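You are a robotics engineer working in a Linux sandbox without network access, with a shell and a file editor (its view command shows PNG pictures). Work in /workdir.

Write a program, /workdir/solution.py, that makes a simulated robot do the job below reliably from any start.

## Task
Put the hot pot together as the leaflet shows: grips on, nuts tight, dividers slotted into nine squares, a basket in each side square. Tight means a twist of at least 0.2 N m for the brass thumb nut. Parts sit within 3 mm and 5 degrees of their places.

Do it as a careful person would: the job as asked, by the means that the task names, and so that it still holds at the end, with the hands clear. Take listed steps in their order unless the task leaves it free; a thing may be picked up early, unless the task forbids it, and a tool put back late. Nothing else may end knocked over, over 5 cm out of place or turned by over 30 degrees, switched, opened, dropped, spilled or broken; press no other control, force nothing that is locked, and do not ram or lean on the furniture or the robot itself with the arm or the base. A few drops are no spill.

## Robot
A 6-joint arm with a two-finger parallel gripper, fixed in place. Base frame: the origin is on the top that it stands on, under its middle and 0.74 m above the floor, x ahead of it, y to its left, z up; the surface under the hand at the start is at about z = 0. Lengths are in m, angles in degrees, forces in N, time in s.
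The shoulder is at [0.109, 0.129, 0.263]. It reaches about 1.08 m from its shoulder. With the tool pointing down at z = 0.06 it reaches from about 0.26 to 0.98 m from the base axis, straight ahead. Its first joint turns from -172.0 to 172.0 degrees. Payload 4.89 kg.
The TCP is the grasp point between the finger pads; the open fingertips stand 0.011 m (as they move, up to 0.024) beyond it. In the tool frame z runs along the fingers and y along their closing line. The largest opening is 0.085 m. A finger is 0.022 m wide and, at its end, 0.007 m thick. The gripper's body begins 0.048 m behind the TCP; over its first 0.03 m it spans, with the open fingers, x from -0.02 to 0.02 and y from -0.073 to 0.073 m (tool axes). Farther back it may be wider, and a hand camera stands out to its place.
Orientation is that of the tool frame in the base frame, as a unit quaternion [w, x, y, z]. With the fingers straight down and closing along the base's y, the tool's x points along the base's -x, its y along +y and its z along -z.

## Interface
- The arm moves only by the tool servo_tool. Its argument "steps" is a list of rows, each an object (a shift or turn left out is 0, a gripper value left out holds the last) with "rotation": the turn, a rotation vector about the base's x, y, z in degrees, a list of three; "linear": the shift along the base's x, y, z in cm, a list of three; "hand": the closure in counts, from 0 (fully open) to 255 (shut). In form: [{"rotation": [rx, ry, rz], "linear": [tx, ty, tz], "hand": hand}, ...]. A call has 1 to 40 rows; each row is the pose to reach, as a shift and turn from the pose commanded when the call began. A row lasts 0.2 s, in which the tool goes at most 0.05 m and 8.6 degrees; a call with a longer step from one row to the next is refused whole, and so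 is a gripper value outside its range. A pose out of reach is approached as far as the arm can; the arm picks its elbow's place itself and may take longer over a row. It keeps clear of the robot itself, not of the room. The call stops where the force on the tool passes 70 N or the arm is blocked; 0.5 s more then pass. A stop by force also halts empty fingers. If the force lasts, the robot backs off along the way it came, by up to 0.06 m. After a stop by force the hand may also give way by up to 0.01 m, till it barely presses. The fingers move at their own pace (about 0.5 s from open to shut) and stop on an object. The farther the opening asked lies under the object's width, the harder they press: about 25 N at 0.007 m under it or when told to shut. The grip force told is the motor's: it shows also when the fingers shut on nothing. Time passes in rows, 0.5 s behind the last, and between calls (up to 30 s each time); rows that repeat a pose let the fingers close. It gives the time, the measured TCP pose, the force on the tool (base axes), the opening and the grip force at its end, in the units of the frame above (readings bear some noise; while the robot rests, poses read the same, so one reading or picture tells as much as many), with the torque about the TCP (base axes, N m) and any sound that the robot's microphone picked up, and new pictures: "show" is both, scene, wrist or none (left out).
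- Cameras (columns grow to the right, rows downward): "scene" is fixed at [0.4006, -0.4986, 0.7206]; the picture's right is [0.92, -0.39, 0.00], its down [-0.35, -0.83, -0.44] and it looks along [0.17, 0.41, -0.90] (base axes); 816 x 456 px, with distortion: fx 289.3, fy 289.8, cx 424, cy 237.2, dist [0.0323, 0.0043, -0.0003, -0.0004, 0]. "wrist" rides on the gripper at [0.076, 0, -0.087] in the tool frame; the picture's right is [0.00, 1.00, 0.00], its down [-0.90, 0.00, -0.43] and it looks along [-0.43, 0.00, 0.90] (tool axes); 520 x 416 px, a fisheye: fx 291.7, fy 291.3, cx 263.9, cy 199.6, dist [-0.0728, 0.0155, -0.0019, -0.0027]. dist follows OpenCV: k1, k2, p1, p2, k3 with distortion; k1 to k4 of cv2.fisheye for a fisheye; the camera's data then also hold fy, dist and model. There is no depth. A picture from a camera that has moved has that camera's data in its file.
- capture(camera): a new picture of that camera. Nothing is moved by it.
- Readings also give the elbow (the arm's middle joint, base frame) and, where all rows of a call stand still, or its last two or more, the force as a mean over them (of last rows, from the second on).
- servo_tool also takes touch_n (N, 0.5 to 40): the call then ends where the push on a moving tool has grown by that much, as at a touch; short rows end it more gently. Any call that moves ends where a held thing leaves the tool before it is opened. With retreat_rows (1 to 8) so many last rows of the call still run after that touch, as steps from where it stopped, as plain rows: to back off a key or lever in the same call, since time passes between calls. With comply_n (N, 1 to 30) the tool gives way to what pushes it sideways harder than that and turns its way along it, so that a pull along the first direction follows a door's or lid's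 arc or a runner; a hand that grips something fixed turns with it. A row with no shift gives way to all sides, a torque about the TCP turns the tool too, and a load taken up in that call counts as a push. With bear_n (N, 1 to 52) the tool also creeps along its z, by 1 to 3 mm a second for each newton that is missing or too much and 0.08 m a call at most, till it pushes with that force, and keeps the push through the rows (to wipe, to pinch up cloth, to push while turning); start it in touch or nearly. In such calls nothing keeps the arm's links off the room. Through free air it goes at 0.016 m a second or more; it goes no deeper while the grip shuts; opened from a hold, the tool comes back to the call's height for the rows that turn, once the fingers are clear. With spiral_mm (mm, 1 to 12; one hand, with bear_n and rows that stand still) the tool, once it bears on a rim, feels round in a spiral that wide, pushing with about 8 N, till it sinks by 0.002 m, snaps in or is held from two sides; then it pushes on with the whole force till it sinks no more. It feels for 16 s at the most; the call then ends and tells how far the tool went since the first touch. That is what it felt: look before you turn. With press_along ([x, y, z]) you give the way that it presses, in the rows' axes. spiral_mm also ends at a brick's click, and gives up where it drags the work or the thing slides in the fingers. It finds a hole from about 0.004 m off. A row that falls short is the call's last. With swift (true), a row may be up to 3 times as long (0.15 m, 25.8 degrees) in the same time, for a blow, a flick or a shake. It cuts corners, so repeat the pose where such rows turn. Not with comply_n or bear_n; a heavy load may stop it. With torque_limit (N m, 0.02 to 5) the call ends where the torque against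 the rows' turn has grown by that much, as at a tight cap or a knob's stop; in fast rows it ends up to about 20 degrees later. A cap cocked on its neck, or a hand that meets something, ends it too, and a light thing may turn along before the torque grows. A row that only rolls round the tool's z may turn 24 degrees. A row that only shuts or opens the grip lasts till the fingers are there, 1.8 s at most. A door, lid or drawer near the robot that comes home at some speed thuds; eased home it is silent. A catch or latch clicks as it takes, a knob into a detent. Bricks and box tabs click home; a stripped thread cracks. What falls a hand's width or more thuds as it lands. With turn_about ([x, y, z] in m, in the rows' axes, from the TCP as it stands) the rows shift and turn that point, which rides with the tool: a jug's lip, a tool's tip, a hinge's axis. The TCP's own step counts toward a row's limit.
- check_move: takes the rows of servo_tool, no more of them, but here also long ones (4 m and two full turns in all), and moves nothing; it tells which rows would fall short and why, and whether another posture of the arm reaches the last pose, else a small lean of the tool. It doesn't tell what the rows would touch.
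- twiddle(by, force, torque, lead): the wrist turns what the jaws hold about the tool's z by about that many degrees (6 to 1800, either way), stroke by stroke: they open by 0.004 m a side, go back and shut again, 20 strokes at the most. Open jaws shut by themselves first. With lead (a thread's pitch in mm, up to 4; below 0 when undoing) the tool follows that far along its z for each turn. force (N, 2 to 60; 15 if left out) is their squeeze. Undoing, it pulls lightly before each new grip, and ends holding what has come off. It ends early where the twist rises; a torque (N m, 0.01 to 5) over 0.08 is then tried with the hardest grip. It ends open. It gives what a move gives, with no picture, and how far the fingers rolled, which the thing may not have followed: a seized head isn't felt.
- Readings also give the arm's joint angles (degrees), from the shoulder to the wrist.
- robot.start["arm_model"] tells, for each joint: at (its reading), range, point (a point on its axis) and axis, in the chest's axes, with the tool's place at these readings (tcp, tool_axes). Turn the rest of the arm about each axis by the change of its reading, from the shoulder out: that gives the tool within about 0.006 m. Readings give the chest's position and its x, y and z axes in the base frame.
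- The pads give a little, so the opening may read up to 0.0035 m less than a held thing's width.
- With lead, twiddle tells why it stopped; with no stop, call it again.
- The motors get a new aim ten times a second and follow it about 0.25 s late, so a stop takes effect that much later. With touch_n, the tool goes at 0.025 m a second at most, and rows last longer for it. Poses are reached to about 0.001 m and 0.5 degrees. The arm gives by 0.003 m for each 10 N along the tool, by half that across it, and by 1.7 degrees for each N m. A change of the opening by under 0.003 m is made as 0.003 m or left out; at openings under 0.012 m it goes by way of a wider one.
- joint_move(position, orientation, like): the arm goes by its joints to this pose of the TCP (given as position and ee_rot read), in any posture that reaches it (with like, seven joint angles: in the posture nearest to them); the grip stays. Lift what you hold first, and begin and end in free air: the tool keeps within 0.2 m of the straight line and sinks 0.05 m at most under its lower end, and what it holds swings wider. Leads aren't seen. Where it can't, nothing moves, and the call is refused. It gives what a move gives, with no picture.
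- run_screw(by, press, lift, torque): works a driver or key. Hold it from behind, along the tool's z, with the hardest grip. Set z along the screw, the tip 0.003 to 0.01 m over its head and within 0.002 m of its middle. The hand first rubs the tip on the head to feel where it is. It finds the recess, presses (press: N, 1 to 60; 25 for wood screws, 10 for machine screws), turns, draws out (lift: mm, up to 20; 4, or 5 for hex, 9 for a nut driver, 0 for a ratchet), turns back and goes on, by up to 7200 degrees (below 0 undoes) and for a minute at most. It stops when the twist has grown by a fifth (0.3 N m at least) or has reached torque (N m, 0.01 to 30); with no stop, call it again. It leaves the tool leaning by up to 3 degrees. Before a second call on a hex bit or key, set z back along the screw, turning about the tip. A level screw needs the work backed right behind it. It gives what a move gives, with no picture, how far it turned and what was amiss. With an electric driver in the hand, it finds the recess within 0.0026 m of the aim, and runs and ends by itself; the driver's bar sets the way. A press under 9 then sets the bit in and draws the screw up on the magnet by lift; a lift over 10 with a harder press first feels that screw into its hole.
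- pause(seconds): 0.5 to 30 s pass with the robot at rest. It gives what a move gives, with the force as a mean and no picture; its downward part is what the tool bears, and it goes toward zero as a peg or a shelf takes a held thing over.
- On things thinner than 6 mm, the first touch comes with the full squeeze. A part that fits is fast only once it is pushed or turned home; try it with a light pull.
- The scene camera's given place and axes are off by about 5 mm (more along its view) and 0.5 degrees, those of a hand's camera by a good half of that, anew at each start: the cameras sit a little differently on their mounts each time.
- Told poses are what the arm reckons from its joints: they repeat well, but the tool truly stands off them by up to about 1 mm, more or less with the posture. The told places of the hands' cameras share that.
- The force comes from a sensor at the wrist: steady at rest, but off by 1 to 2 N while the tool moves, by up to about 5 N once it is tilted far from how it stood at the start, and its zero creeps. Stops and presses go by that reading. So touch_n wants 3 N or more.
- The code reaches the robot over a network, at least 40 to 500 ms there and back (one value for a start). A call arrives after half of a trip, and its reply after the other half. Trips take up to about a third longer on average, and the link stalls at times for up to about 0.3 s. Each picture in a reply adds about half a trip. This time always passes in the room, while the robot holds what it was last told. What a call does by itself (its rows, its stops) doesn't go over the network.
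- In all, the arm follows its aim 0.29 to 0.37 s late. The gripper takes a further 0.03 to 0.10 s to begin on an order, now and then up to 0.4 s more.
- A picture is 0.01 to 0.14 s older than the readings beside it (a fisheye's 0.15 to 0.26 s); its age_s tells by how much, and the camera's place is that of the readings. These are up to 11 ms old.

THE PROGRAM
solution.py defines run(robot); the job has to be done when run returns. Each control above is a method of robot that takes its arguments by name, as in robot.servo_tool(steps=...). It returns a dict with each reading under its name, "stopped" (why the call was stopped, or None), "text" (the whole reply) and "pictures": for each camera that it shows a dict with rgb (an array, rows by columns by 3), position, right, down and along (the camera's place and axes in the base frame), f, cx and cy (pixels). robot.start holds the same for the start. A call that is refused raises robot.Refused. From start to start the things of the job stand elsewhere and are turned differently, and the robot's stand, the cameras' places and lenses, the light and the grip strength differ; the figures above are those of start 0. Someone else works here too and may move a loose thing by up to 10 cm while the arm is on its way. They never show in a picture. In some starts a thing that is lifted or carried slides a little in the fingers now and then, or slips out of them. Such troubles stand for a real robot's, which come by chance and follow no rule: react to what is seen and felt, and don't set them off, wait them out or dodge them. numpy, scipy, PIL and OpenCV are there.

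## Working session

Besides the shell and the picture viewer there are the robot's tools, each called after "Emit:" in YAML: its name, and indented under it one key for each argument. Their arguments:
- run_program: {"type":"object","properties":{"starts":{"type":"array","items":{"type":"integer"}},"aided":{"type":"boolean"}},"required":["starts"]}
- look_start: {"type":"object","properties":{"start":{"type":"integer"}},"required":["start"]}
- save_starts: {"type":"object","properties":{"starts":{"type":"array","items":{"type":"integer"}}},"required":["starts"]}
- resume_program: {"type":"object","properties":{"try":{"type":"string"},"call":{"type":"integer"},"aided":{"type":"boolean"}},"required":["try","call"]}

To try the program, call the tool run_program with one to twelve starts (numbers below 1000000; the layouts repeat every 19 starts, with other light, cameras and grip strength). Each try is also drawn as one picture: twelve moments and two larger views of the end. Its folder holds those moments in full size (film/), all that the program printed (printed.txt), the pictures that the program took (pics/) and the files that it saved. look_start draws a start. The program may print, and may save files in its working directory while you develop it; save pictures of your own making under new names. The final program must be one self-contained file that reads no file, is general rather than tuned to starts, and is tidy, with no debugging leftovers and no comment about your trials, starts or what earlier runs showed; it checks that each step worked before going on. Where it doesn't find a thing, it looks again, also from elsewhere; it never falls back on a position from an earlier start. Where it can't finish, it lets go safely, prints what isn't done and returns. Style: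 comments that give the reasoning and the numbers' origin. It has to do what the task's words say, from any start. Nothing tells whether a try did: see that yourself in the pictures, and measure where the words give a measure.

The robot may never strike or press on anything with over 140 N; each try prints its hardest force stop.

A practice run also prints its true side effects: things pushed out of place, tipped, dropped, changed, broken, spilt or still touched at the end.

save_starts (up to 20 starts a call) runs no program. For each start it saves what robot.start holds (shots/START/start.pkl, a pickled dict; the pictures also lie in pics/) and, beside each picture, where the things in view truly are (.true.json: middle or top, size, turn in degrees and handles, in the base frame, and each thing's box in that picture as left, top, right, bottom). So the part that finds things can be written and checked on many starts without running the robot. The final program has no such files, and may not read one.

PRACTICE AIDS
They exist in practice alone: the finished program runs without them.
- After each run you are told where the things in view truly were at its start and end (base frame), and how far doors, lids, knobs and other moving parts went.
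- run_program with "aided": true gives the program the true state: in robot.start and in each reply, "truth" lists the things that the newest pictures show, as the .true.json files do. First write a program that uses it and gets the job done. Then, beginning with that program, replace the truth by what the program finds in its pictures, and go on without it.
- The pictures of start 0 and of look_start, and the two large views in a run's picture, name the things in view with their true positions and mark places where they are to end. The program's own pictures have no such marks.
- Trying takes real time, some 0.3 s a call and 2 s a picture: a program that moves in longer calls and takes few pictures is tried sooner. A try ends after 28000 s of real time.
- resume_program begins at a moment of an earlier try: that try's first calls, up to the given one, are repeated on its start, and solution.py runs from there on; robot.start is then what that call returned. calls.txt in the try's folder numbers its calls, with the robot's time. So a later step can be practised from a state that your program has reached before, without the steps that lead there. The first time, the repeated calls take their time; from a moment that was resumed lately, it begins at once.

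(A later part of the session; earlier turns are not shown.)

```bash
cd /workdir/dev/src; cat 85_recover.py
```

```text
# ---------------------------------------------------------------------------------- recovering

MOST_LEAN = 63.0                               # of the tool, beyond which the wrist comes too low
X, Y = np.eye(3)[:2]
ROUND = heading(np.arange(0.0, 180.0, 15.0))

# Where a part that lies any way up can be pinched: (point, closing line, width, cost). Holds far
# from the middle cost more, since the part may pivot in them.
HOLDS = {"grip": [([x, 0.0, MIDDLES["grip"]], axis, width, 80.0 * abs(x)) for x in (0.0, 0.028, -0.028)
                  for axis, width in ((Y, 2 * GRIP_HALF[1]), (UP, GRIP_HEIGHT))]
         + [(MIDDLES["grip"] * UP, X, 2 * GRIP_HALF[0], 4.0)],
         "nut": [(MIDDLES["nut"] * UP, axis, 2 * NUT_RADIUS, 0.0) for axis in ROUND]
         + [(NUT_HEIGHT / 2 * UP, UP, NUT_HEIGHT, 3.0)],
         "basket": [(MIDDLES["basket"] * UP, axis, 2 * KNOB_RADIUS, 0.0) for axis in ROUND]
         + [(BASKET_RIM / 2 * UP, axis, 2 * BASKET_RADIUS, 6.0) for axis in ROUND],
         "divider": [([x, 0.0, z], axis, width, 50.0 * abs(x)) for x in (0.0, 0.05, -0.05, 0.07, -0.07, 0.09, -0.09)
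                     for z, axis, width in ((DIVIDER_HEIGHT - 0.006, Y, 0.002), (0.006, Y, 0.002),
                                            (DIVIDER_HEIGHT / 2, UP, DIVIDER_HEIGHT))]}

Pinch = collections.namedtuple("Pinch", "cost pose width opening held")
Slide = collections.namedtuple("Slide", "opening poses end")
AMPLE = 0.02                                   # room round the hand that is all it needs


def turned(axis, angle):
    return Rotation.from_rotvec(np.radians(angle) * np.asarray(axis)).as_matrix()


def lean_of(axes):
    return np.degrees(np.arccos(np.clip(-axes[..., 2, 2], -1.0, 1.0)))


def pinches(part):
    """Ways to pinch a part from above or at a slant, deep between the pads or at their very tips.
    The pads may take a divider's faces askew, as it turns into line with them when lifted."""
    found = []
    for point, axis, width, cost in HOLDS[part.kind]:
        across = Y if abs(axis[0]) > 0.99 else unit(np.cross(axis, np.cross(X, axis)))
        skews = (0, 15, -15, 30, -30) if width < 0.003 else (0,)
        sides = (0.0,) if part.kind == "divider" else (0.0, 0.007, -0.007)
        for sign, turn, skew in itertools.product((1, -1), range(0, 360, 15), skews):
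            opening = min(0.085, width + (0.010 if width == DIVIDER_HEIGHT else 0.015) + 0.0002 * abs(skew))
            own = turned(axis, turn) @ np.column_stack([across, sign * axis, np.cross(across, sign * axis)])
            axes = part.axes @ turned(X, skew) @ own
            if lean_of(axes) > MOST_LEAN:
                continue
            for side, past in itertools.product(sides, (0.008, 0.005, 0.002)):
                on_pad = np.array([side, 0.0, finger_reach(width) - past])
                effort = cost + (lean_of(axes) / 35) ** 2 + abs(skew) / 15 + 150 * abs(side) + 400 * (0.008 - past)
                found.append(Pinch(effort, pose_of(part.point(point) - axes @ on_pad, axes), width, opening,
                                   Thing(part.kind, on_pad - point @ own, own.T)))
    return found


def corner_at(point, opening, yaw, pitch=0.0, roll=0.0):
    """The pose that has the lowest part of the fingertips (22 mm by 7 mm each) at a point."""
    pose = make_pose(point, yaw, pitch, roll)
    axes = tool_axes(pose)
    corner = -np.sign(axes[2, :2].round(3)) * [0.011, opening / 2 + 0.007]
    return shifted(pose, -axes @ [*corner, finger_reach(opening)])


def laid_flat(divider, height):
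    x, y = heading(bearing(divider.axes[:, 0])), math.copysign(1.0, divider.axes[2, 1]) * UP
    return centred("divider", np.array([*divider.middle[:2], height + 0.001]), np.column_stack([x, y, np.cross(x, y)]))


def edge_pinches(divider):
    """A divider that lies flat stands only 2 mm proud. The pads' square ends ride up on so low an
    edge, but their corners bite; and as it may pivot on those, they have to take it at its middle.
    These poses have the corners level with its face."""
    found = []
    for x, turn, pitch in itertools.product((0.0, 0.008, -0.008), (0.0, 180.0), (-12, 12, -20, -30)):
        point = divider.point([x, 0.0, MIDDLES["divider"]]) + 0.001 * UP
        pose = corner_at(point, DIVIDER_HEIGHT, bearing(divider.axes[:, 0]) + turn, pitch)
        found.append(Pinch(50.0 * abs(x) + abs(pitch + 12) / 100, pose, DIVIDER_HEIGHT, DIVIDER_HEIGHT + 0.008,
                           in_tool(divider, raised(pose, -0.002))))
    return found


def taps(part):
    """An opening, and the points at which fingertips set so can press on a part, each with the poses
    just over it."""
    if part.kind == "divider":
        spots = [(0.0, 0.0), (0.04, 0.0), (-0.04, 0.0), *itertools.product((0.08, -0.08), (0.0, 0.015, -0.015))]
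        opening, points = 0.014, [part.point([x, 0.0, MIDDLES["divider"] + z]) for x, z in spots]
    else:
        opening, points = 0.0, [part.skin[part.skin[:, 2] > part.skin[:, 2].max() - 0.003].mean(0)]
    leans = ((0, 0), (-20, 0), (20, 0), (0, 20), (0, -20), (-40, 0), (0, 40), (0, -40))
    yaws = bearing(part.axes[:, 0]) + np.arange(0.0, 360.0, 30.0)
    poses = np.array([corner_at(0.006 * UP, opening, yaw, *lean) for lean in leans for yaw in yaws])
    return opening, [(point, shifted(poses, point)) for point in points]


def trailing(part, hitch, yaw):
    """The shift and the turn of a part, about the point at which it is pulled one way, for each
    centimetre of that. Fingertips can't twist a divider, but it trails after them along a tractrix:
    pulled sideways 7 cm from its middle, it turns about a point 10.5 cm beyond that, as a radius of
    gyration of 86 mm has it."""
    lengths, lever = np.arange(0.0, 0.205, 0.01), apart(hitch, part.middle) * (part.kind == "divider")
    angle, fading = wrap(yaw - bearing(hitch - part.middle)), np.exp(-lengths * lever / (lever ** 2 + 0.086 ** 2))
    cosine, sine, _ = heading(angle / 2)
    return np.outer(lengths, heading(yaw)), angle - 2 * np.degrees(np.arctan2(sine * fading, cosine))


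def backed(poses, by):
    """Poses drawn back along their own fingers."""
    return shifted(poses, -by * tool_axes(poses)[..., 2])


def gap_to(points, balls):
    return (np.linalg.norm(points[:, None] - balls[:, :3], axis=-1) - balls[:, 3]).min()


class Rescuer(Fitter):
    """Finds a part that has fallen or lies awkwardly, and stands it up on a free spot. Each time
    that it has let go of the part it looks at it anew, so it does not matter how the part settles."""
    misses = 0                     # tries at the part since the hand last had hold of it

    def look_around(self, target, away, tilts, yaw):
        """Pictures of a point from four sides, each at the first tilt that has it in plain sight.
        For sides that the arm can't get to, those between them stand in, and last the view from above."""
        views, blocks = [], self.details()
        stations = [(yaw + turn, tilts) for turn in (0, 90, 180, 270, 315, 225, 135, 45)]
        for side, choice in [*stations, (yaw, [0])]:
            eyes = [target + away * turned(heading(side + 90.0), -tilt) @ UP for tilt in choice]
            clear = [tilt for tilt, eye in zip(choice, eyes) if in_sight(target[None], eye, blocks)]
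            turns = TURNS[:3] if any(choice) else TURNS
            with contextlib.suppress(NoWay):
                views.append(self.look_at(target, away, side + turns, clear or [min(choice)]))
            if len(views) == 4:
                break
        return views

    def floor_under(self, part):
        return POT_FLOOR if apart(part.middle, self.pot.place) < RIM_RADIUS else 0.0

    def levelled(self, views, grip, share):
        """The pot's wall mirrors a grip's colour, but not its sharp outline. That counts instead if it
        fits a grip that lies level, as it then does by 0.7 or more."""
        level = upright("grip", [*grip.middle[:2], self.floor_under(grip)], bearing(grip.axes[:, 0]))
        level, sharp, _ = fit(views, level, ON_TABLE, (14, 6, 3))
        return (level, sharp) if sharp > 0.6 else (grip, share)

    def seen_near(self, views, kind, spot, reach):
        """Parts of a kind near a spot that are not where one is known to be, the plainest first."""
        if len(views) < 2:
            return []
        if kind == "divider":
            shunned = STAND + [b for thing in self.room for b in blocks_of(thing)]
            known = self.racked + self.fitted(kind)
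            across = [seat.on(self.pot)[0] for seat in self.open_seats() if not seat.slots_up]
            fits = fit_plates(views, spot, reach, self.pot, known, across, self.details(), shunned)
        else:
            known = [part for part in self.parts if part.kind == kind] + self.fitted(kind)
            views = [view.without([part.point(BODIES[kind]) for part in known]) for view in views]
            fits = [fit_body(views, kind, point, self.details())
                    for point in crossings(views, kind, spot, reach, self.details())[:3]]
        if kind == "grip":
            fits = [self.levelled(views, part, share) for part, share in fits if part]
        note('near', [(part, share) for part, share in fits])  #DBG
        return [part for part, share in sorted(fits, key=lambda pair: -pair[1]) if share > 0.4]

    def measure_stray(self, views=()):
        """Looks at the stray from close by and at a slant; tells whether it is there."""
        kind, middle = self.stray.kind, self.stray.middle
        yaw = bearing(self.stray.axes[:, 0])
        yaw += 90.0 * round(wrap(self.arm.pose[3] - yaw) / 90.0)
        close = self.look_around(middle, 0.2 if kind in ("grip", "nut") else 0.26, (40, 25, 10, 55), yaw)
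        found = self.seen_near(close if len(close) > 2 else [*close, *views], kind, middle, 0.07)
        self.stray = found[0] if found else None
        return bool(found)

    def locate(self, kind, spot):
        """Looks for a stray part where it was last seen, then round a spot, then all over the table.
        If it isn't found, and wasn't lost on the pot, it may stand with the others after all."""
        if self.stray and self.measure_stray():
            return
        for centre in [spot, *self.table_pieces()]:
            inward = min(1.0, 0.85 / apart(centre, SHOULDER))
            target = (SHOULDER + inward * (centre - SHOULDER)) * [1, 1, 0] + 0.08 * UP
            views = self.look_around(target, 0.29, (25, 10), self.arm.pose[3])
            for self.stray in self.seen_near(views, kind, target, 0.3):
                if self.measure_stray(views):
                    break
            if views:
                self.update_parts(views, target, 0.2)
            if self.stray:
                return
        if apart(spot, self.pot.place) > LUG_END:
            self.lost = None
        raise Trouble(f"the {kind} is nowhere to be seen")

    def table_round(self, centre, half, radius):
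        """A coarse plan of the table, and for each cell the table's share within `radius` of it."""
        plan = Plan(self.overview, centre, half + radius, 0.0, 0.02)
        return plan, plan.mean_over(plan.share("table"), ring(0.0, radius), radius, 0.0)

    def free_spots(self, room):
        """Places well on the table that have this much room round them. The arm gets round a spot
        most easily at about 0.6 m from its first joint, and not too far right, where the pole is."""
        plan, table = self.table_round(self.pot.place, 0.4, room + 0.05)
        gaps, out = distance(plan.points, self.blocks(but=[self.stray]) + STAND), plan.points - SHOULDER
        awkward = (np.maximum(0.0, np.abs(np.linalg.norm(out[..., :2], axis=-1) - 0.6) - 0.1)
                   + 0.2 * ramp(bearing(out), -55.0, -100.0)
                   + 0.1 * np.linalg.norm(plan.points - self.arm.point, axis=-1))
        worth = 1.0 + np.minimum(gaps, room + 0.06) - awkward
        best = plan.peaks(lambda _: worth, [0.0], 0.0, 0.07, (table > 0.75) & (gaps > room))
        return [place for _, place, _ in best[:10]]

    def can_pinch(self, poses, opening, width, blocks):
        """For poses at which the jaws shut or open, the least gap on the hand's way there."""
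        gaps = np.minimum(*[clearance(poses, hand_balls(jaws), blocks) for jaws in (opening, width)])
        for way in (backed(poses, 0.015), *(raised(backed(poses, 0.03), lift) for lift in (0.0, 0.025, 0.05, 0.1))):
            free = gaps > 0
            if free.any():
                gaps[free] = np.minimum(gaps[free], clearance(way[free], hand_balls(opening), blocks))
        return gaps

    def lies_flat(self, part):
        return part.kind == "divider" and part.skin[:, 2].max() < self.floor_under(part) + 0.005

    def free_pinches(self, part):
        """The pinches with which the hand gets to a part, the best first."""
        floor = block(part.place, 0.0, 0.0, 0.0, -0.001, 5.0)
        blocks = [b for b in self.details() if distance(part.middle, [b]) < 0.35]
        options = edge_pinches(part) if self.lies_flat(part) else pinches(part)
        jaws, found = operator.attrgetter("width", "opening"), []
        for (width, opening), group in itertools.groupby(sorted(options, key=jaws), jaws):
            body = hand_balls(width)[hand_balls(width)[:, 2] < -0.03]
            group = [pinch for pinch in group if gap_to(pinch.held.skin, body) > 0.002]
            poses = np.array([pinch.pose for pinch in group]).reshape(-1, 6)
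            gaps = self.can_pinch(poses, opening, width, blocks)
            over_floor = clearance(poses, hand_balls(width), [floor])
            found += [pinch._replace(cost=pinch.cost + 500.0 * max(0.0, 0.006 - gap))
                      for pinch, gap, over in zip(group, gaps, over_floor) if gap > 0.0005 and over > 0]
        return sorted(found, key=lambda pinch: pinch.cost)

    def table_pose(self, held, width, up, slack, spots):
        """The best pose for letting go of a part on the table, with `up` (in the tool's axes)
        within `slack` of upright; or None. A nut or basket that is laid on its side has to leave
        room for the hand to lean in from its top."""
        lean = math.degrees(math.acos(np.clip(-up[2], -1.0, 1.0)))
        opening, blocks = min(0.085, width + 0.012), self.blocks(but=[self.stray])
        for eased in np.linspace(0.0, min(slack, lean), 4):
            if lean - eased > MOST_LEAN:
                continue
            upward = turned(unit(np.cross(UP, up) + 1e-9), eased) @ up
            balls, skin = hand_balls(opening), held.skin
            height = max(-(skin @ upward).min(), (balls[:, 3] - balls[:, :3] @ upward).max() - 0.002)
            if height + (skin @ upward).min() > 0.005:
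                continue           # the hand would meet the table first, and the part would fall
            leans = np.degrees([math.asin(-upward[0]), math.atan2(-upward[1], -upward[2])])
            for spot in spots:
                poses = np.array([make_pose(height * UP, yaw, *leans) for yaw in np.arange(0.0, 360.0, 20.0)])
< truncated lines 256-332 >
...nd a pose among the pot's or the rack's pieces, coming from above."""
        near = backed(pose, 0.03)
        self.travel([raised(near, lift) for lift in (0.05, 0.075, 0.1, 0.13)])
        if self.arm.feel(near, 6.0, pace=0.005):
            raise Trouble("the hand met something on its way down")
        self.arm.settle_on(near)

    def lift_out(self):
        """Lifts what is held, first 2 cm the way in which it comes free most easily."""
        start, blocks = self.arm.pose, self.details() + TABLE
        skin = self.load(self.held).skin

        def ease(step):
            way = np.array([step / 3, step, step + 0.02 * UP, step + 0.04 * UP, step + 0.07 * UP])
            hand = clearance(shifted(start, way), hand_balls(self.width), blocks)
            load = distance(skin + way[:, None], blocks).min(1)
            return np.minimum(hand, 0.003).sum() + np.minimum(load, 0.003).sum() + 0.1 * step[2]

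        step = max([0.02 * UP, *rings((0.012, 0.016), (0.018, 0.008))[::2]], key=ease)
        note('lift', step * 1e3)  #DBG
        out = shifted(start, step)
        if self.arm.feel(out, 15.0) or self.arm.feel(raised(out, 0.07), 15.0, pace=0.005):
            self.arm.feel(start, 8.0)
            kind, self.held = self.held.kind, None
            raise Trouble(f"the {kind} is caught on something")

    def pinch(self, pinch, flat):
        self.arm.jaws(pinch.opening)
        self.reach_in(pinch.pose)
        self.arm.feel(pinch.pose, 6.0)
        if np.linalg.norm(self.arm.point - pinch.pose[:3]) > 0.004:
            raise Trouble("the fingers met something short of the part")
        if flat:
            # The corners find the level of what it lies on. They swing down by 2 mm as they close
            # in, and would jam there under the squeeze, so the hand first comes up by as much.
            self.arm.feel(raised(pinch.pose, -0.008), 3.0, pace=0.001)
            self.arm.servo([{"linear": [0.0, 0.0, 0.2]}] * 3)
        note('pinch', pinch.pose, pinch.width, pinch.held.place * 1e3)  #DBG
        if not self.arm.shut_on(pinch.width, over=0.008):
            raise Trouble(f"the jaws shut to {self.arm.opening * 1000:.1f} mm, which is no {pinch.held.kind}")
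        self.width, self.held = pinch.width, pinch.held
        self.lift_out()
        self.stray = self.lost = None

    def room_round(self, part, blocks):
        """The gap that the hand would keep on pinching a part here, a divider lying flat."""
        if part.kind == "divider":
            flat = laid_flat(part, self.floor_under(part))
            if distance(flat.skin, blocks).min() < -0.002:
                return -1.0
            options = [pinch for pinch in edge_pinches(flat) if pinch.cost < 0.3]
            poses = np.array([pinch.pose for pinch in options])
            return self.can_pinch(poses, options[0].opening, options[0].width, blocks).max()
        standing = [b for b in blocks if b[5] > part.skin[:, 2].min() + 0.003]
        column = part.middle * [1, 1, 0] + np.outer([0.01, LUG_TOP], UP)
        return distance(column, standing + STAND).min() - 0.035 if 0.35 < apart(part.middle, SHOULDER) < 0.9 else -1.0

    def slides(self, part, blocks):
        """The straight drags that a part allows, the shortest first. What it touches at first it may
        graze, but it has to draw away from that. Fingers that lean by 20 degrees hold it best; upright
        ones slip by up to 1 cm, and with the arm folded up they press in jolts."""
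        opening, spots = taps(part)
        found = []
        for hitch, poses in spots:
            gaps = self.can_pinch(poses, opening, opening, blocks)
            order = np.argsort(0.0002 * np.abs(lean_of(tool_axes(poses)) - 22.0) - np.minimum(gaps, AMPLE))
            poses = poses[order[gaps[order] > 0.002][:12]]
            for yaw in bearing(part.axes[:, 0]) + np.arange(0.0, 360.0, 15.0) if len(poses) else ():
                shifts, turns = trailing(part, hitch, yaw)
                places = [Thing(part.kind, hitch + shift + spin @ (part.place - hitch), spin @ part.axes)
                          for shift, spin in zip(shifts, level_axes(turns))]
                gaps = distance(np.array([place.skin[::2] for place in places]), blocks + STAND).min(1)
                least = np.minimum(0.002, min(0.0, gaps[0]) - 0.002 + 0.0003 * np.arange(len(gaps)))
                paths = poses[:, None] + np.outer(turns, np.eye(6)[3])
                paths[..., :3] = hitch + shifts + np.einsum("kij,nj->nki", level_axes(turns), poses[:, :3] - hitch)
                paths = paths[:, np.minimum.accumulate(gaps > least)]
                free = clearance(paths.reshape(-1, 6), hand_balls(opening), blocks).reshape(len(poses), -1) > 0.002
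                free &= paths[..., 4:].any(-1) | (np.linalg.norm(paths[..., :2] - SHOULDER[:2], axis=-1) > 0.39)
                steps = np.minimum.accumulate(free, axis=1).sum(1)
                found += [Slide(opening, paths[np.argmax(steps > k), :k + 1], places[k]) for k in range(2, steps.max())]
        return sorted(found, key=lambda slide: len(slide.poses))

    def drags(self, part):
        """The first slides of the ways to get a part to where the hand has more room, the best first.
        The search tells places apart by 2 cm and 10 degrees, and goes on from the one that is the
        farthest from those it has tried, as the way out from between the pot and the rack may wind."""
        blocks = [b for b in self.details() if distance(part.middle, [b]) < 0.55]
        if apart(part.middle, self.pot.place) > RIM_RADIUS:    # from outside, the pot may count as solid
            blocks = [b for b in blocks if apart(b, self.pot.place) > RIM_RADIUS] + blocks_of(self.pot)[:1]
        plan, table = self.table_round(part.middle, 0.35, 0.06)
        covered = distance(plan.points, [blocks_of(thing)[0] for thing in (self.pot, self.rack) if thing]) < 0.03
        ground = plan.points[(table > 0.5) | covered, :2]
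        enough = np.clip(self.room_round(part, blocks) + 0.004, 0.006, AMPLE)
        here, way, tried, waiting, seen, rated = part, [], [], [], set(), []
        for _ in range(50):
            for slide in self.slides(here, blocks):
                key = (*np.round(slide.end.middle[:2] / 0.02), round(bearing(slide.end.axes[:, 0]) / 10))
                if key in seen or np.linalg.norm(ground - slide.end.middle[:2], axis=1).min(initial=1.0) > 0.015:
                    continue
                seen.add(key)
                if self.can_pinch(slide.poses[-1:], slide.opening, slide.opening, blocks) > 0.002:
                    waiting.append([*way, slide])
                    rated.append((min(AMPLE, self.room_round(slide.end, blocks)), waiting[-1]))
                    if sum(room == AMPLE for room, _ in rated) > 5:
                        break
            if not waiting or any(room == AMPLE for room, _ in rated):
                break
            tried.append(here.skin)
            novelty = [np.linalg.norm(way[-1].end.skin - tried, axis=-1).max(1).min() - 0.02 * len(way)
                       for way in waiting]
            way = waiting.pop(np.argmax(novelty))
            here = way[-1].end
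        rated.sort(key=lambda pair: 0.001 * len(pair[1]) - pair[0])
        return [way[0] for room, way in rated if room >= enough]

    def drag(self, part):
        """Slides a part under the pads, which hold better on it than it does on the table; tells
        whether there was a way to do that."""
        for opening, poses, there in self.drags(part)[:6]:
            self.arm.jaws(opening)
            with contextlib.suppress(NoWay):
                self.reach_in(poses[0])
                self.arm.feel(raised(poses[0], -0.01), 4.0)
                self.stray = there
                rows = self.arm.pose + ndimage.zoom(poses - poses[0], (36 / len(poses), 1), order=1)
                self.arm.servo(self.arm.rows_to(rows), bear_n=10.0, press_along=[0, 0, -1])
                note('dragged', (poses[-1] - poses[0])[:4] * [1e3, 1e3, 1e3, 1], 'to', there.middle, bearing(there.axes[:, 0]), self.arm.reading['ft_force'])  #DBG
                self.arm.straight(raised(self.arm.pose, 0.005))
                self.back_off()
                return True
        return False

    def set_down(self, goal):
        """Feels the held part down till it stands, and loosens the jaws."""
        self.travel([raised(goal, lift) for lift in (0.05, 0.075, 0.1)])
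        self.arm.settle_on(raised(goal, 0.02))
        self.press_down(goal[2], 4.0)
        note('set down', self.arm.pose, (self.arm.point[2] - goal[2]) * 1e3)  #DBG
        self.stray, self.held = self.load(self.held), None
        self.lost = self.stray.middle
        self.arm.straight(raised(self.arm.pose, 0.001))
        self.arm.jaws(min(0.085, self.width + 0.012))

    def back_off(self):
        """Loosens the jaws and, from among the things, draws the hand back along its fingers and up."""
        self.held = None
        if self.arm.opening < 0.08:
            self.arm.jaws(max(0.014, self.arm.opening + 0.005))
        if self.arm.point[2] < OVER_PARTS:
            self.arm.feel(backed(self.arm.pose, 0.03), 15.0, pace=0.005)
            self.arm.straight(from_polar(above(to_polar(self.arm.pose), self.arm.point[2] + 0.08)[None])[0])

    def take_anew(self):
        """Shifts the loose jaws along a divider that stands on the table, to hold it as usual; its
        end then shows right under the camera."""
        divider = upright("divider", self.stray.middle * [1, 1, 0], self.stray.yaw)
        turn = 0 if abs(wrap(self.arm.pose[3] - divider.yaw)) < 90 else 180
        grasp = Grasp(divider, turn, -25, 0.002, 0.014, 0.0)
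        self.arm.straight(grasp.pose)
        self.close_on(grasp)
        self.stray = self.lost = None
        shift, plain = divider_shift(self.arm.look(), self.load(self.held), (near_end(divider, self.arm.axes),))
        note('anew', shift * 1e3, plain)  #DBG
        if plain > 0.3:
            self.held = self.held.moved(np.array([shift, 0, 0, 0, 0, 0]))
        self.arm.straight(raised(self.arm.pose, 0.11))

    def put_aside(self):
        """Stands the held part on a free spot, from where it can be taken anew."""
        kind = self.held.kind
        goal = self.table_pose(self.held, self.width, self.held.axes[:, 2], 0.0 if kind == "divider" else 15.0,
                               self.free_spots(0.12 if kind == "divider" else 0.06))
        if goal is None:
            raise Trouble(f"there is no free spot for the {kind}")
        self.set_down(goal)

    def make_room(self):
        """A divider that has fallen in beside the first one leaves the fingers no room. That one
        then goes back into the rack for the time being; tells whether this was the case."""
        stray = self.stray
        if len(self.fitted("divider")) != 1 or apart(stray.middle, self.pot.place) > RIM_RADIUS:
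            return False
        choices = [Grasp(divider, 0, self.emptied.pitch, 0.002, 0.012, 0.0) for divider in self.filled[-1].on(self.pot)]
        self.arm.jaws(0.012)
        self.close_on(choices[self.travel([raised(grasp.pose, HOVER) for grasp in choices])])
        self.filled.pop()
        self.arm.feel(raised(self.arm.pose, 0.11), 15.0, pace=0.004)
        self.set_down(self.emptied.pose)
        self.racked.append(self.stray)
        self.stray, self.lost = stray, stray.middle
        self.back_off()
        return True

    def seat_under(self, part, seats):
        """The one of these seats on which a part sits properly, if any."""
        for seat in seats:
            off = min(np.linalg.norm(part.place - place.place) + 0.0005 * part.tilt
                      + (0.0 if part.kind in ROUND_KINDS else 0.001 * abs(wrap(part.yaw - place.yaw)))
                      for place in seat.on(self.pot))
            if off < 0.01 and self.sits(seat, lambda: self.look_at(part.middle, 0.2)):
                return seat
        return None

    def stands_ready(self, part, seats):
        """Whether a part stands so that it can be fetched as usual; if so, it is listed for that."""
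        if part.kind == "divider":
            along, across, _ = np.abs((part.middle - self.rack.place) @ self.rack.axes)
            high = abs(part.middle[2] + DIVIDER_HEIGHT / 2 - RACK_TOP)
            return part.tilt < 7 and high < 0.003 and along < 0.03 and across < 0.07
        standing = upright(part.kind, part.place * [1, 1, 0], part.yaw)
        if part.tilt < 10 and abs(part.place[2]) < 0.003 and self.best_grasp(
                [standing], seats[0].on(self.pot), lambda _: self.blocks(but=[self.stray])):
            self.parts.append(standing)
            return True
        return False

    def recover(self, seats):
        """Finds the lost part and, unless it is fine where it lies, moves it once. Returns the seat
        that it turns out to sit on, if any. A divider that is stood up stays in the hand."""
        kind = seats[0].kind
        self.arm.jaws(0.085)
        self.look_into_pot(self.arm.pose[3])
        self.locate(kind, self.lost)
        part, self.lost = self.stray, self.stray.middle
        if (kind == "grip" and part.tilt > 90) or (kind == "divider" and not seats[0].slots_up):
            part = part.flipped()
        note('located', part, part.tilt)  #DBG
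        seat = self.seat_under(part, seats)
        if seat:
            return seat
        if self.stands_ready(part, seats):
            self.stray = self.lost = None
            return None
        flat, skip = self.lies_flat(part), self.misses
        self.misses += 1           # till a pinch holds
        if flat:
            part = laid_flat(part, self.floor_under(part))
        elif kind == "divider" and np.abs(part.skin[:, 2] - RIM_TOP - 0.001).max() < 0.0045:
            part = laid_flat(part, RIM_TOP)
        if not (self.racked or self.fitted("divider")) and self.rack and apart(part.middle, self.rack.place) < 0.3:
            self.find_dividers()
        # What a divider lies against may have been moved by its fall, so the hand wants room to spare.
        low = kind == "divider" and part.middle[2] < 0.016
        cramped = self.room_round(part, self.details()) < 0.012 if flat else low and skip % 2 == 0
        if (cramped or (skip == 2 and not flat)) and self.drag(part):
            return None
        plan = self.plan_move(part, skip)
        if not plan:
            if self.drag(part) or self.make_room():
                return None
            raise Trouble(f"the hand cannot get at the {kind} where it lies")
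        pinch, goal = plan
        self.pinch(pinch, flat)
        self.misses = 0
        self.set_down(goal)
        self.move_on()
        return None

    def move_on(self):
        """After setting a part down: a divider that stands would fall, so the hand stays on it."""
        if self.stray.kind == "divider" and self.stray.tilt < 5:
            self.take_anew()
        else:
            self.back_off()
```

```bash
cd /workdir/dev/src; cat 70_take.py; cat 90_job.py
```

```text
# ---------------------------------------------------------------------------------- taking things

# Where each kind is pinched: the height on it, and how far the fingertips go past that point. On
# flat things this leaves them 3 to 4 mm over the table.
PINCH = {"grip": (0.010, 0.0055), "nut": (0.011, 0.0055), "basket": (0.094, 0.013), "divider": (0.046, 0.012)}
HOVER = 0.07                                   # from here the open jaws frame a thing in the picture

# The pads leave a thing free along its x. It may also slide downward in them, and pivot a little.
IN_JAWS = spread(0.005, 0.001, 0.00002, 0.2, 0.02, 0.7)
SLIDING = spread(0.0002, 0.0002, 0.005, 0.3, 1.0, 0.7)


class Grasp:
    def __init__(self, thing, turn, pitch, width, opening, cost):
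        height, past = PINCH[thing.kind]
        if height < 0.02:
            height += 0.009 * abs(math.sin(math.radians(pitch)))     # a leaning pad's corner dips
        yaw = thing.yaw + turn
        pinch = make_pose(thing.point([0, 0, height]), yaw, pitch)
        self.pose = shifted(pinch, (past - finger_reach(width)) * tool_axes(pinch)[:, 2])
        self.turn, self.pitch, self.width, self.opening, self.cost = turn, pitch, width, opening, cost
        self.thing = thing
        self.posed = upright(thing.kind, thing.place, yaw) if thing.kind in ROUND_KINDS else thing

    def on(self, thing):
        return Grasp(thing, self.turn, self.pitch, self.width, self.opening, self.cost)


def grasps(thing):
    """Ways to take a thing. Leaning gains reach and gets round neighbours; it costs more towards
    the camera's side, where the camera comes low and sees the thing at a slant."""
    leans = {0: 0.0, -15: 1.0, -30: 2.0, 15: 2.0, -45: 3.5, 30: 4.0}
    if thing.kind == "divider":
        leans = {-20: 0.0, -30: 1.0, -40: 3.0}     # so that the camera sees its near end
        jaws = [(0, 0.002, 0.016, 0.0)]
    elif thing.kind == "grip":
        jaws = [(0, 2 * GRIP_HALF[1], 0.046, 0.0), (90, 2 * GRIP_HALF[0], 0.085, 3.0)]
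    else:
        width = 2 * (NUT_RADIUS if thing.kind == "nut" else KNOB_RADIUS)
        jaws = [(turn, width, 0.042, 0.0) for turn in range(0, 180, 15)]
    return [Grasp(thing, turn + flip, pitch, width, opening, cost + leans[pitch])
            for turn, width, opening, cost in jaws for flip in (0, 180) for pitch in leans]


def in_tool(thing, pose):
    axes = tool_axes(pose)
    return Thing(thing.kind, (thing.place - pose[:3]) @ axes, axes.T @ thing.axes)


def tool_pose(held, seat):
    """The tool pose that brings a held thing onto its seat."""
    axes = seat.axes @ held.axes.T
    return pose_of(seat.place - axes @ held.place, axes)


class Picker(Bench):
    """Takes things from the table and keeps track of how they lie in the jaws."""

    def turning(self, poses):
        """How far the wrist has to turn to each pose, in half turns."""
        now = to_polar(self.arm.pose)[3]
        return np.array([abs(to_polar(pose)[3] - now) for pose in poses]) / 180.0

    def seat_costs(self, held, opening, seats):
        """For each of these seats, how awkward it is to bring a thing held like this there."""
        poses = np.array([tool_pose(held, seat) for seat in seats])
        balls = hand_balls(opening)
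        body = balls[balls[:, 2] < -0.03]
        gaps = np.min([clearance(poses, body, self.blocks()), clearance(poses, balls, self.blocks(but=[self.pot])),
                       clearance(raised(poses, 0.09), balls, self.blocks())], axis=0)
        return np.where(gaps > 0.001, 100.0 * np.maximum(0.0, 0.02 - gaps) + self.turning(poses), np.inf)

    def best_grasp(self, things, seats, blocks_for):
        """The easiest grasp on any of these things with which it can also be put in place."""
        options = []
        for thing in things:
            blocks = blocks_for(thing)
            for opening, group in itertools.groupby(grasps(thing), lambda grasp: grasp.opening):
                group = list(group)
                poses = np.array([grasp.pose for grasp in group])
                gaps = np.min([clearance(raised(poses, lift), hand_balls(opening), blocks)
                               for lift in (0.0, HOVER / 2, HOVER, 0.13)], axis=0)
                costs = 250.0 * np.maximum(0.0, 0.015 - gaps) + self.turning(poses)
                options += [(grasp.cost + cost, grasp) for grasp, cost, gap in zip(group, costs, gaps) if gap > 0.002]
        for _, grasp in sorted(options, key=lambda option: option[0]):
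            held = in_tool(grasp.posed, grasp.pose)
            if (np.isfinite(self.seat_costs(held, grasp.width + 0.012, seats)).any()
                    and self.way(self.arm.pose, raised(grasp.pose, HOVER), hand_balls(grasp.opening)) is not None):
                return grasp
        return None

    def close_on(self, grasp):
        """Comes down from the hover pose, shuts the jaws and checks what they hold by its width.
        Fingers that stand on something would ram it as they shut; free, the force drifts by 2 N."""
        free = self.arm.force
        met = self.arm.feel(grasp.pose, 8.0, pace=0.005)
        if not met:
            self.arm.settle_on(grasp.pose)
        if met or np.linalg.norm(self.arm.force - free) > 4.0:
            self.arm.straight(raised(self.arm.pose, HOVER))
            raise Astray(f"the hand met something on its way down to the {grasp.thing.kind}", grasp.thing.place)
        if not self.arm.shut_on(grasp.width, over=0.003):
            width = self.arm.opening
            self.arm.jaws(grasp.opening)
            self.arm.straight(raised(grasp.pose, HOVER))
            raise Astray(f"the jaws shut to {width * 1000:.1f} mm, which is no {grasp.thing.kind}", grasp.thing.place)
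        note('grasp', grasp.thing, grasp.turn, grasp.pitch)  #DBG
        self.width = self.arm.opening
        # The pads bring the thing into their middle and into line with them.
        held = in_tool(grasp.posed, self.arm.pose)
        planned = in_tool(grasp.posed, grasp.pose)
        self.held = Thing(held.kind, held.place * [1, 0, 1], planned.axes)

    def lift_away(self):
        """Lifts a part from the table. Some stand near its edge or at the end of the arm's reach,
        where one that fell could not be got back; so it goes up at a slant towards the pot, where
        its neighbours leave room for that."""
        start = self.arm.pose
        towards, most = bearing(self.pot.place - start[:3]), np.clip(apart(start, self.pot.place) - 0.25, 0.0, 0.2)
        for share, turn in itertools.product((1.0, 0.6, 0.3), (0, 20, -20, 40, -40)):
            top = shifted(start, 0.11 * UP + share * most * heading(towards + turn))
            rows = in_rows(np.vstack([start, np.linspace(raised(start, 0.015), top, 10)]))
            if is_free(rows, start, self.balls(), self.blocks(), 0.02):
                note('lift away', share * most, turn)  #DBG
                self.arm.follow(rows)
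                return
        self.arm.straight(raised(start, 0.11))

    def fetch_part(self, kind, seats):
        """Picks up a grip, a nut or a basket. Since things may be moved at any time, it is looked
        at from above with its neighbours, and once more between the open jaws."""
        def of_kind():
            return [part for part in self.parts if part.kind == kind]

        def choose(parts):
            return self.best_grasp(parts, seats, lambda part: self.blocks(but=[part]))

        looked, doubts = None, 0
        for _ in range(10):
            if not self.search(of_kind):
                raise Astray(f"no {kind} stands on the table", self.pot.place)
            grasp = choose([part for part in of_kind() if looked is not None and apart(part.place, looked) < 0.03])
            grasp = grasp or choose(of_kind())
            spot = (grasp.thing if grasp else of_kind()[0]).place
            if looked is None or apart(spot, looked) > 0.03:
                try:
                    view = self.look_at(spot, 0.33, grasp.pose[3] + TURNS if grasp else None)
                except NoWay:      # such as something of the same colour beyond the table
                    break
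                self.update_parts([view], spot, 0.2)
                looked = spot
                continue
            if not grasp:
                break
            self.arm.jaws(grasp.opening)
            self.travel([raised(grasp.pose, HOVER)])
            seen, share, _ = fit([self.arm.look()], grasp.posed, ON_TABLE, (14, 6, 3))
            note('hover', seen, share, (seen.place - grasp.thing.place) * 1e3)  #DBG
            if share < 0.4:
                looked, doubts = None, doubts + 1
                if doubts > 2:
                    break
                continue
            grasp.thing.place = seen.place * [1, 1, 0]
            if kind not in ROUND_KINDS:
                grasp.thing.axes = level_axes(seen.yaw)
            if apart(seen.place, spot) < 0.006:
                self.parts.remove(grasp.thing)
                self.close_on(grasp.on(grasp.thing))
                self.held = self.seen_in_jaws(self.arm.look(), IN_JAWS)[0]
                self.lift_away()
                return
        self.parts = [part for part in self.parts if apart(part.place, spot) > 0.015]
        raise Astray(f"the {kind} does not stand so that it can be taken as usual", spot)

    def find_dividers(self):
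        """The dividers in the rack, each with the dip at its slots. The look is repeated from
        another side till it is squarely on the rack and has all their ends in sight."""
        for attempt in range(4):
            if not self.search(lambda: self.rack):
                raise Trouble("the rack is nowhere to be seen")
            aim = self.rack
            yaws = sorted(aim.yaw + np.arange(0.0, 360.0, 90.0), key=lambda yaw: abs(wrap(yaw - self.arm.pose[3])))
            self.arm.jaws(0.085)
            view = self.look_at(aim.place + RACK_TOP * UP, 0.28, np.roll(yaws, -min(attempt, 1)), high=15.0)
            self.update_parts([view], aim.place, 0.2)
            lines, self.racked = spot_dividers([view], self.rack.place), []
            for _, place, yaw in lines:
                divider = upright("divider", place + (RACK_TOP - DIVIDER_HEIGHT) * UP, yaw)
                shift, plain = divider_shift(view, divider)
                note('divider', divider.moved(np.array([shift, 0, 0, 0, 0, 0])), plain)  #DBG
                if plain > 0.3:
                    self.racked.append(divider.moved(np.array([shift, 0, 0, 0, 0, 0])))
            if self.racked:
                self.rack = rack_under(self.racked, self.rack.place)
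                square = apart(self.rack.place, aim.place) < 0.04 and abs(wrap(self.rack.yaw - aim.yaw, 90.0)) < 20
                if attempt == 3 or (square and len(self.racked) == len(lines)):
                    return {divider: slot_dip(view, divider) for divider in self.racked}
        raise Astray("no divider stands in the rack", self.rack.place)

    def hover_over(self, grasp):
        """Looks at a divider from just above. Gives the dip at its slot, or None if it is not
        in its place any more. This look and the last each tell its place along itself to 0.4 mm
        or so, and the guides leave 1.3 mm; the closer one counts a little more."""
        self.arm.jaws(grasp.opening)
        self.travel([raised(grasp.pose, HOVER)])
        view, ends = self.arm.look(), (near_end(grasp.thing, self.arm.axes),)
        shift, plain = divider_shift(view, grasp.thing, ends)
        note('hover', shift * 1e3, plain)  #DBG
        if plain < 0.3 or abs(shift) > 0.004:
            return None
        grasp.thing.place = grasp.thing.point([0.6 * shift, 0.0, 0.0])
        return slot_dip(view, grasp.thing, ends)

    def take_divider(self, grasp):
        self.racked.remove(grasp.thing)
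        self.emptied = grasp
        self.close_on(grasp)

    def divider_grasp(self, dividers, among, seats):
        def blocks_for(divider):
            neighbours = [b for other in among if other is not divider for b in blocks_of(other)]
            return self.blocks(but=[self.rack]) + neighbours

        return self.best_grasp(dividers, seats, blocks_for)

    def within_reach(self, seats, way=np.zeros(3)):
        """Those of the rack's dividers that the hand could take if the rack were moved by `way`."""
        moved = [Thing("divider", divider.place + way, divider.axes) for divider in self.racked]
        return [divider for divider, there in zip(self.racked, moved) if self.divider_grasp([there], moved, seats)]

    def slide_rack(self, way):
        """Moves the rack by the divider that is held in it: as far along `way` as the arm reaches,
        and as leaves the rack 1 cm off everything else."""
        shifts = np.linspace(0.0, 1.0, 13)[1:, None] * way
        blocks, rack = self.blocks(but=[self.rack]), self.rack.point(box(DIVIDER_HALF, 0.08, 0.01, 0.06))
        free = clearance(shifted(self.arm.pose, shifts), hand_balls(0.016), blocks) > 0.002
        outline = np.linspace(rack[:, None], rack[None], 9).reshape(-1, 3)
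        free &= distance(outline + shifts[:, None], blocks + STAND).min(1) > 0.01
        if free[0]:
            start = self.arm.point
            self.arm.feel(shifted(self.arm.pose, shifts[np.cumprod(free).sum() - 1]), 20.0)
            moved = (self.arm.point - start) * [1, 1, 0]
            note('slid rack', moved * 1e3, self.arm.reading['ft_force'])  #DBG
            self.dragged += moved
            for thing in (self.rack, *self.racked):
                thing.place = thing.place + moved
            self.arm.straight(shifted(self.arm.pose, -0.001 * unit(way)))       # off the posts again

    def bring_rack_in_reach(self, seats):
        """The hand can only lean along a divider, so those that stand crosswise may be too far or
        too near for it. It then moves the rack by one that it can take; tells whether it did."""
        handles = self.within_reach(seats)
        if len(handles) in (0, len(self.racked)):
            return False
        ways = [shift * self.rack.axes[:, 1] for shift in (0.0, 0.02, -0.02, 0.04, -0.04, 0.07, -0.07)]
        way = max(ways, key=lambda way: len(self.within_reach(seats, way)))
        if not way.any():
            return False
        leading = max(handles, key=lambda divider: divider.place @ way)
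        grasp = self.divider_grasp([leading], self.racked, seats)
        if self.hover_over(grasp) is not None:
            self.take_divider(grasp)
            self.slide_rack(way + 0.01 * unit(way))
            self.let_go()
        return True

    def fetch_divider(self, up, seats):
        """Picks up a divider that has its slots up, or down, going by both looks at it. Before the
        last one is lifted out, it takes the rack back to its place."""
        other_way = []
        for attempt in range(6):
            dips = self.find_dividers()
            left = [divider for divider in dips if all(apart(divider.place, place) > 0.01 for place in other_way)]
            if not left and len(dips) + len(self.fitted("divider")) < len(RACK_SLOTS):
                raise Astray(f"the rack holds no divider with its slots {'up' if up else 'down'}", self.rack.place)
            if not left:
                break
            if attempt < 2 and not other_way and self.bring_rack_in_reach(seats):
                continue
            likely = [divider for divider in left if (dips[divider] > OPEN_SLOT) == up]
            grasp = self.divider_grasp(likely or left, self.racked, seats)
            dip = self.hover_over(grasp) if grasp else None
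            if dip is None:
                continue
            if ((dip + dips[grasp.thing]) / 2 > OPEN_SLOT) == up:
                self.take_divider(grasp)
                if len(self.fitted("divider")) == 3 and self.dragged.any():
                    self.slide_rack(-self.dragged)
                self.arm.straight(raised(self.arm.pose, 0.11))
                return
            other_way.append(grasp.thing.place)
        raise Trouble("no divider could be taken from the rack")

    def let_go(self):
        """Opens just far enough to come free, and backs away upward."""
        self.held = None
        self.arm.jaws(min(0.085, max(self.width + 0.010, 0.014)))
        self.arm.straight(raised(self.arm.pose, HOVER))

    def load(self, held):
        """A held thing in the base frame."""
        return Thing(held.kind, self.arm.point + self.arm.axes @ held.place, self.arm.axes @ held.axes)

    def seen_in_jaws(self, view, leeway, lower=0.0):
        """How the held thing lies by this picture, and how well that fits. Where it fits badly,
        what was thought before stands."""
        if abs(self.held.axes[1, 0]) > 0.7:                # held by its ends
            leeway = leeway[[1, 0, 2, 4, 3, 5]]
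        load = self.load(self.held)
        load.place[2] -= lower
        seen, share, _ = fit([view], load, leeway, (10, 5, 2))
        seen = in_tool(seen, self.arm.pose)
        pivot = Rotation.from_matrix(seen.axes @ self.held.axes.T).as_rotvec() * [0, 1, 0]
        note('load', seen.kind, lower, (seen.place - self.held.place) * 1e3, np.degrees(pivot[1]), share)  #DBG
        if share < 0.4:
            return self.held, 0.0
        return Thing(seen.kind, seen.place * [1, 0, 1], Rotation.from_rotvec(pivot).as_matrix() @ self.held.axes), share

    def see_slide(self, view):
        """Follows a held grip that has slid down in the jaws."""
        seen, _ = max((self.seen_in_jaws(view, SLIDING, lower) for lower in (0.0, 0.005)), key=lambda fitted: fitted[1])
        if np.linalg.norm(seen.place - self.held.place) > 0.001:
            note('SLID')  #DBG
            self.held = seen


def rack_under(dividers, near):
    """The rack that has these dividers in its slots, and lies nearest to a rough place."""
    yaw = dividers[0].yaw + np.median([wrap(divider.yaw - dividers[0].yaw, 180.0) for divider in dividers])
    along, across, _ = (np.array([divider.place - near for divider in dividers]) @ level_axes(yaw)).T
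    middles = [across.min() - slot for slot in RACK_SLOTS]
    middle = min(middles, key=lambda m: abs(m) + 10.0 * max(0.0, across.max() - m - RACK_SLOTS[-1] - 0.01))
    return upright("rack", near + level_axes(yaw) @ [np.median(along), middle, 0.0], yaw)


def near_end(divider, axes):
    """The sign of the divider's end that lies on the camera's side of the tool."""
    return int(np.sign(divider.axes[:, 0] @ axes[:, 0]))


# ---------------------------------------------------------------------------------- the job

MOST_SETBACKS, MOST_STEPS = 14, 50             # on the way to one seat
# A picture that shows next to nothing can leave a fit without data; new ones are taken then, too.
SETBACKS = (Trouble, ArithmeticError, LookupError, ValueError)


class Job(Rescuer):
    def finish(self, seat):
        self.stray = None
        if seat.kind == "nut":
            self.tighten(seat)
        self.filled.append(seat)
        self.lost = None
        self.pot.kind = POT_KINDS[len(self.fitted("grip"))]

    def fill(self, seat):
        retaken = bool(self.held)
        if not retaken:
            self.arm.jaws(0.085)
            self.look_into_pot(self.arm.pose[3], self.arm.pose[3] + 180.0)
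            if seat.kind == "divider":
                self.fetch_divider(seat.slots_up, seat.on(self.pot))
            else:
                self.fetch_part(seat.kind, seat.on(self.pot))
        self.put(seat, retaken)
        if seat.kind == "basket":
            self.centre(seat)
        self.lost = self.pot.point(seat.place)         # till it is known to sit
        self.let_go()
        if not self.sits(seat, self.arm.look):
            raise Trouble(f"the {seat.kind} does not sit in its place")
        self.finish(seat)

    def inspect(self):
        """Only the baskets stand loose in the finished pot, so they are checked once more, with the
        slack by which two looks at the same one differ."""
        self.arm.jaws(0.085)
        self.look_into_pot(self.arm.pose[3], self.arm.pose[3] + 180.0)
        for seat in [seat for seat in self.filled if seat.kind == "basket"]:
            knob = seat.on(self.pot)[0].middle
            if not self.sits(seat, functools.partial(self.look_at, knob, 0.2), slack=0.0005):
                self.filled.remove(seat)
                raise Astray("a basket has left its place", knob)

    def mend(self, trouble):
        """Frees the hand after a setback. A part that would not go in is set down, to be taken anew."""
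        if isinstance(trouble, Astray):
            self.lost = trouble.spot
        if self.held and not isinstance(trouble, Dropped):
            self.put_aside()
            self.move_on()
        else:
            self.back_off()

    def work(self):
        trouble, steps, setbacks = None, collections.Counter(), collections.Counter()
        while True:
            seats, stage = self.open_seats(), len(self.filled)
            steps[stage] += 1
            if steps[stage] > MOST_STEPS or setbacks[stage] > MOST_SETBACKS:
                raise Trouble("too many setbacks")
            note('==', seats[0].kind if seats else 'inspect', bool(trouble), self.lost)  #DBG
            try:
                if trouble:
                    self.mend(trouble)
                elif not seats:
                    return self.inspect()
                elif self.lost is None:
                    self.fill(seats[0])
                elif seat := self.recover(seats):
                    self.finish(seat)
                trouble = None
            except SETBACKS as setback:
                print(f"Setback: {setback}")
                note('TROUBLE', setback, '' if isinstance(setback, Trouble) else __import__('traceback').format_exc())  #DBG
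                trouble = setback
                setbacks[stage] += 1
                if isinstance(setback, Dropped):
                    self.held = None

    def leave(self):
        """Sets down what is still held, on a free spot or else right below, and takes the hand clear."""
        with contextlib.suppress(*SETBACKS):
            if self.held:
                self.put_aside()
        with contextlib.suppress(Trouble):
            while self.held and not self.arm.feel(raised(self.arm.pose, -0.1), 4.0, pace=0.004):
                pass
        with contextlib.suppress(Trouble):
            self.back_off()


def run(robot):
    job = Job(robot)
    try:
        job.survey()
        job.work()
    except SETBACKS as trouble:
        job.leave()
        missing = [seat.kind for seat in SEATS if seat not in job.filled]
        print(f"Stopped: {trouble}. Not done: {', '.join(missing) or 'the last check'}.")
```

```bash
cd /workdir/dev/src; sed -n 250,340p 85_recover.py
```

```text
            height = max(-(skin @ upward).min(), (balls[:, 3] - balls[:, :3] @ upward).max() - 0.002)
            if height + (skin @ upward).min() > 0.005:
                continue           # the hand would meet the table first, and the part would fall
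            leans = np.degrees([math.asin(-upward[0]), math.atan2(-upward[1], -upward[2])])
            for spot in spots:
                poses = np.array([make_pose(height * UP, yaw, *leans) for yaw in np.arange(0.0, 360.0, 20.0)])
                poses[:, :2] = (spot - tool_axes(poses) @ skin.mean(0))[:, :2]
                gaps = np.minimum(self.can_pinch(poses, opening, width, blocks), posture(poses)[0] / 2)
                if held.kind in ROUND_KINDS and abs(up @ held.axes[:, 2]) < 0.5:
                    tops = bearing(tool_axes(poses) @ held.axes[:, 2])
                    next_poses = np.array([make_pose(spot + 0.03 * UP, yaw, -45.0) for yaw in tops])
                    gaps = np.minimum(gaps, clearance(next_poses, balls, blocks))
                if gaps.max() > 0.003:
                    return poses[np.argmax(np.minimum(gaps, 0.015) - 0.002 * self.turning(poses) - (gaps <= 0.003))]
        return None

    def rim_places(self, divider):
        """Where else a divider can lie across the pot's rim, either face up, with its top edge
        standing 17 mm out over it, so that the hand can take it by its faces and stand it up. Those
        that the hand gets at in the most ways come first."""
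        rated = []
        for turn in (90, -90, 105, -105, 75, -75, 120, -120, 60, -60):     # clear of the nuts
            out = heading(self.pot.yaw + turn)
            pair = [Thing("divider", self.pot.place + 0.075 * out + (RIM_TOP + 0.001) * UP,
                          np.column_stack([side * np.cross(UP, out), side * UP, out])) for side in (1, -1)]
            ways = sum(pinch.held.axes[2, 2] < -0.7 for pinch in self.free_pinches(pair[0]))
            if ways and np.linalg.norm(pair[0].middle - divider.middle) > 0.012:
                rated.append((min(ways, 12), pair))
        return [place for _, pair in sorted(rated, key=lambda entry: -entry[0]) for place in pair]

    def plan_move(self, part, skip):
        """A pinch and a pose at which to let go that bring a part nearer to standing upright: at
        once if that can be done; else by way of its side (a nut) or of the pot's rim (a divider);
        else just out into the open; or None. The `skip` best pinches have failed before."""
        spots = self.free_spots(0.12 if part.kind == "divider" else 0.06)
        options = self.free_pinches(part)

        def on_table(up, slack):
            return lambda pinch: self.table_pose(pinch.held, pinch.width, up(pinch.held.axes), slack, spots)

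        def on_rim(pinch):
            poses = np.array([tool_pose(pinch.held, place) for place in rim]).reshape(-1, 6)
            poses = poses[lean_of(tool_axes(poses)) < MOST_LEAN]
            free = self.can_pinch(poses, pinch.opening, pinch.width, self.details()) > 0.0005
            return poses[free][0] if free.any() and pinch.width > 0.003 else None

        def nearer(axis):
            return -axis * np.sign(axis[2] + 1e-9)

        def gets_there(pinch, goal):
            over = raised(backed(pinch.pose, 0.03), 0.1)
            carrying = np.vstack([hand_balls(pinch.width), load_balls(pinch.held)])
            return (self.way(self.arm.pose, over, hand_balls(pinch.opening)) is not None
                    and self.way(raised(pinch.pose, 0.09), raised(goal, 0.075), carrying) is not None)

        if part.kind == "divider":
            stages = [on_table(lambda axes: axes[:, 2], 0.0), on_rim, on_table(lambda axes: nearer(axes[:, 1]), 55.0)]
        elif part.kind == "grip":
            stages = [on_table(lambda axes: nearer(axes[:, 2]), 48.0)]
        else:
            stages = [on_table(lambda axes: axes[:, 2], 15.0),
                      on_table(lambda axes: unit(axes[2, 2] * axes[:, 2] - UP + 1e-9), 12.0),
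                      on_table(lambda axes: -axes[:, 2], 15.0)]
        for stage in stages:
            rim = self.rim_places(part) if stage is on_rim else []
            tried, plans = set(), []
            for pinch in options:
                key = (pinch.width, *pinch.held.axes.round(2).ravel())
                goal = None if key in tried else stage(pinch)
                if goal is None:
                    continue
                tried.add(key)
                if gets_there(pinch, goal):
                    plans.append((pinch.cost + (lean_of(tool_axes(goal)) / 35) ** 2, pinch, goal))
                if len(plans) > 5 + skip:
                    break
            if plans:
                note('stage', stages.index(stage), len(options), len(plans))  #DBG
                return sorted(plans, key=lambda plan: plan[0])[skip % len(plans)][1:]
        return None

    def reach_in(self, pose):
        """Goes to just behind a pose among the pot's or the rack's pieces, coming from above."""
        near = backed(pose, 0.03)
        self.travel([raised(near, lift) for lift in (0.05, 0.075, 0.1, 0.13)])
        if self.arm.feel(near, 6.0, pace=0.005):
            raise Trouble("the hand met something on its way down")
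        self.arm.settle_on(near)

    def lift_out(self):
        """Lifts what is held, first 2 cm the way in which it comes free most easily."""
```

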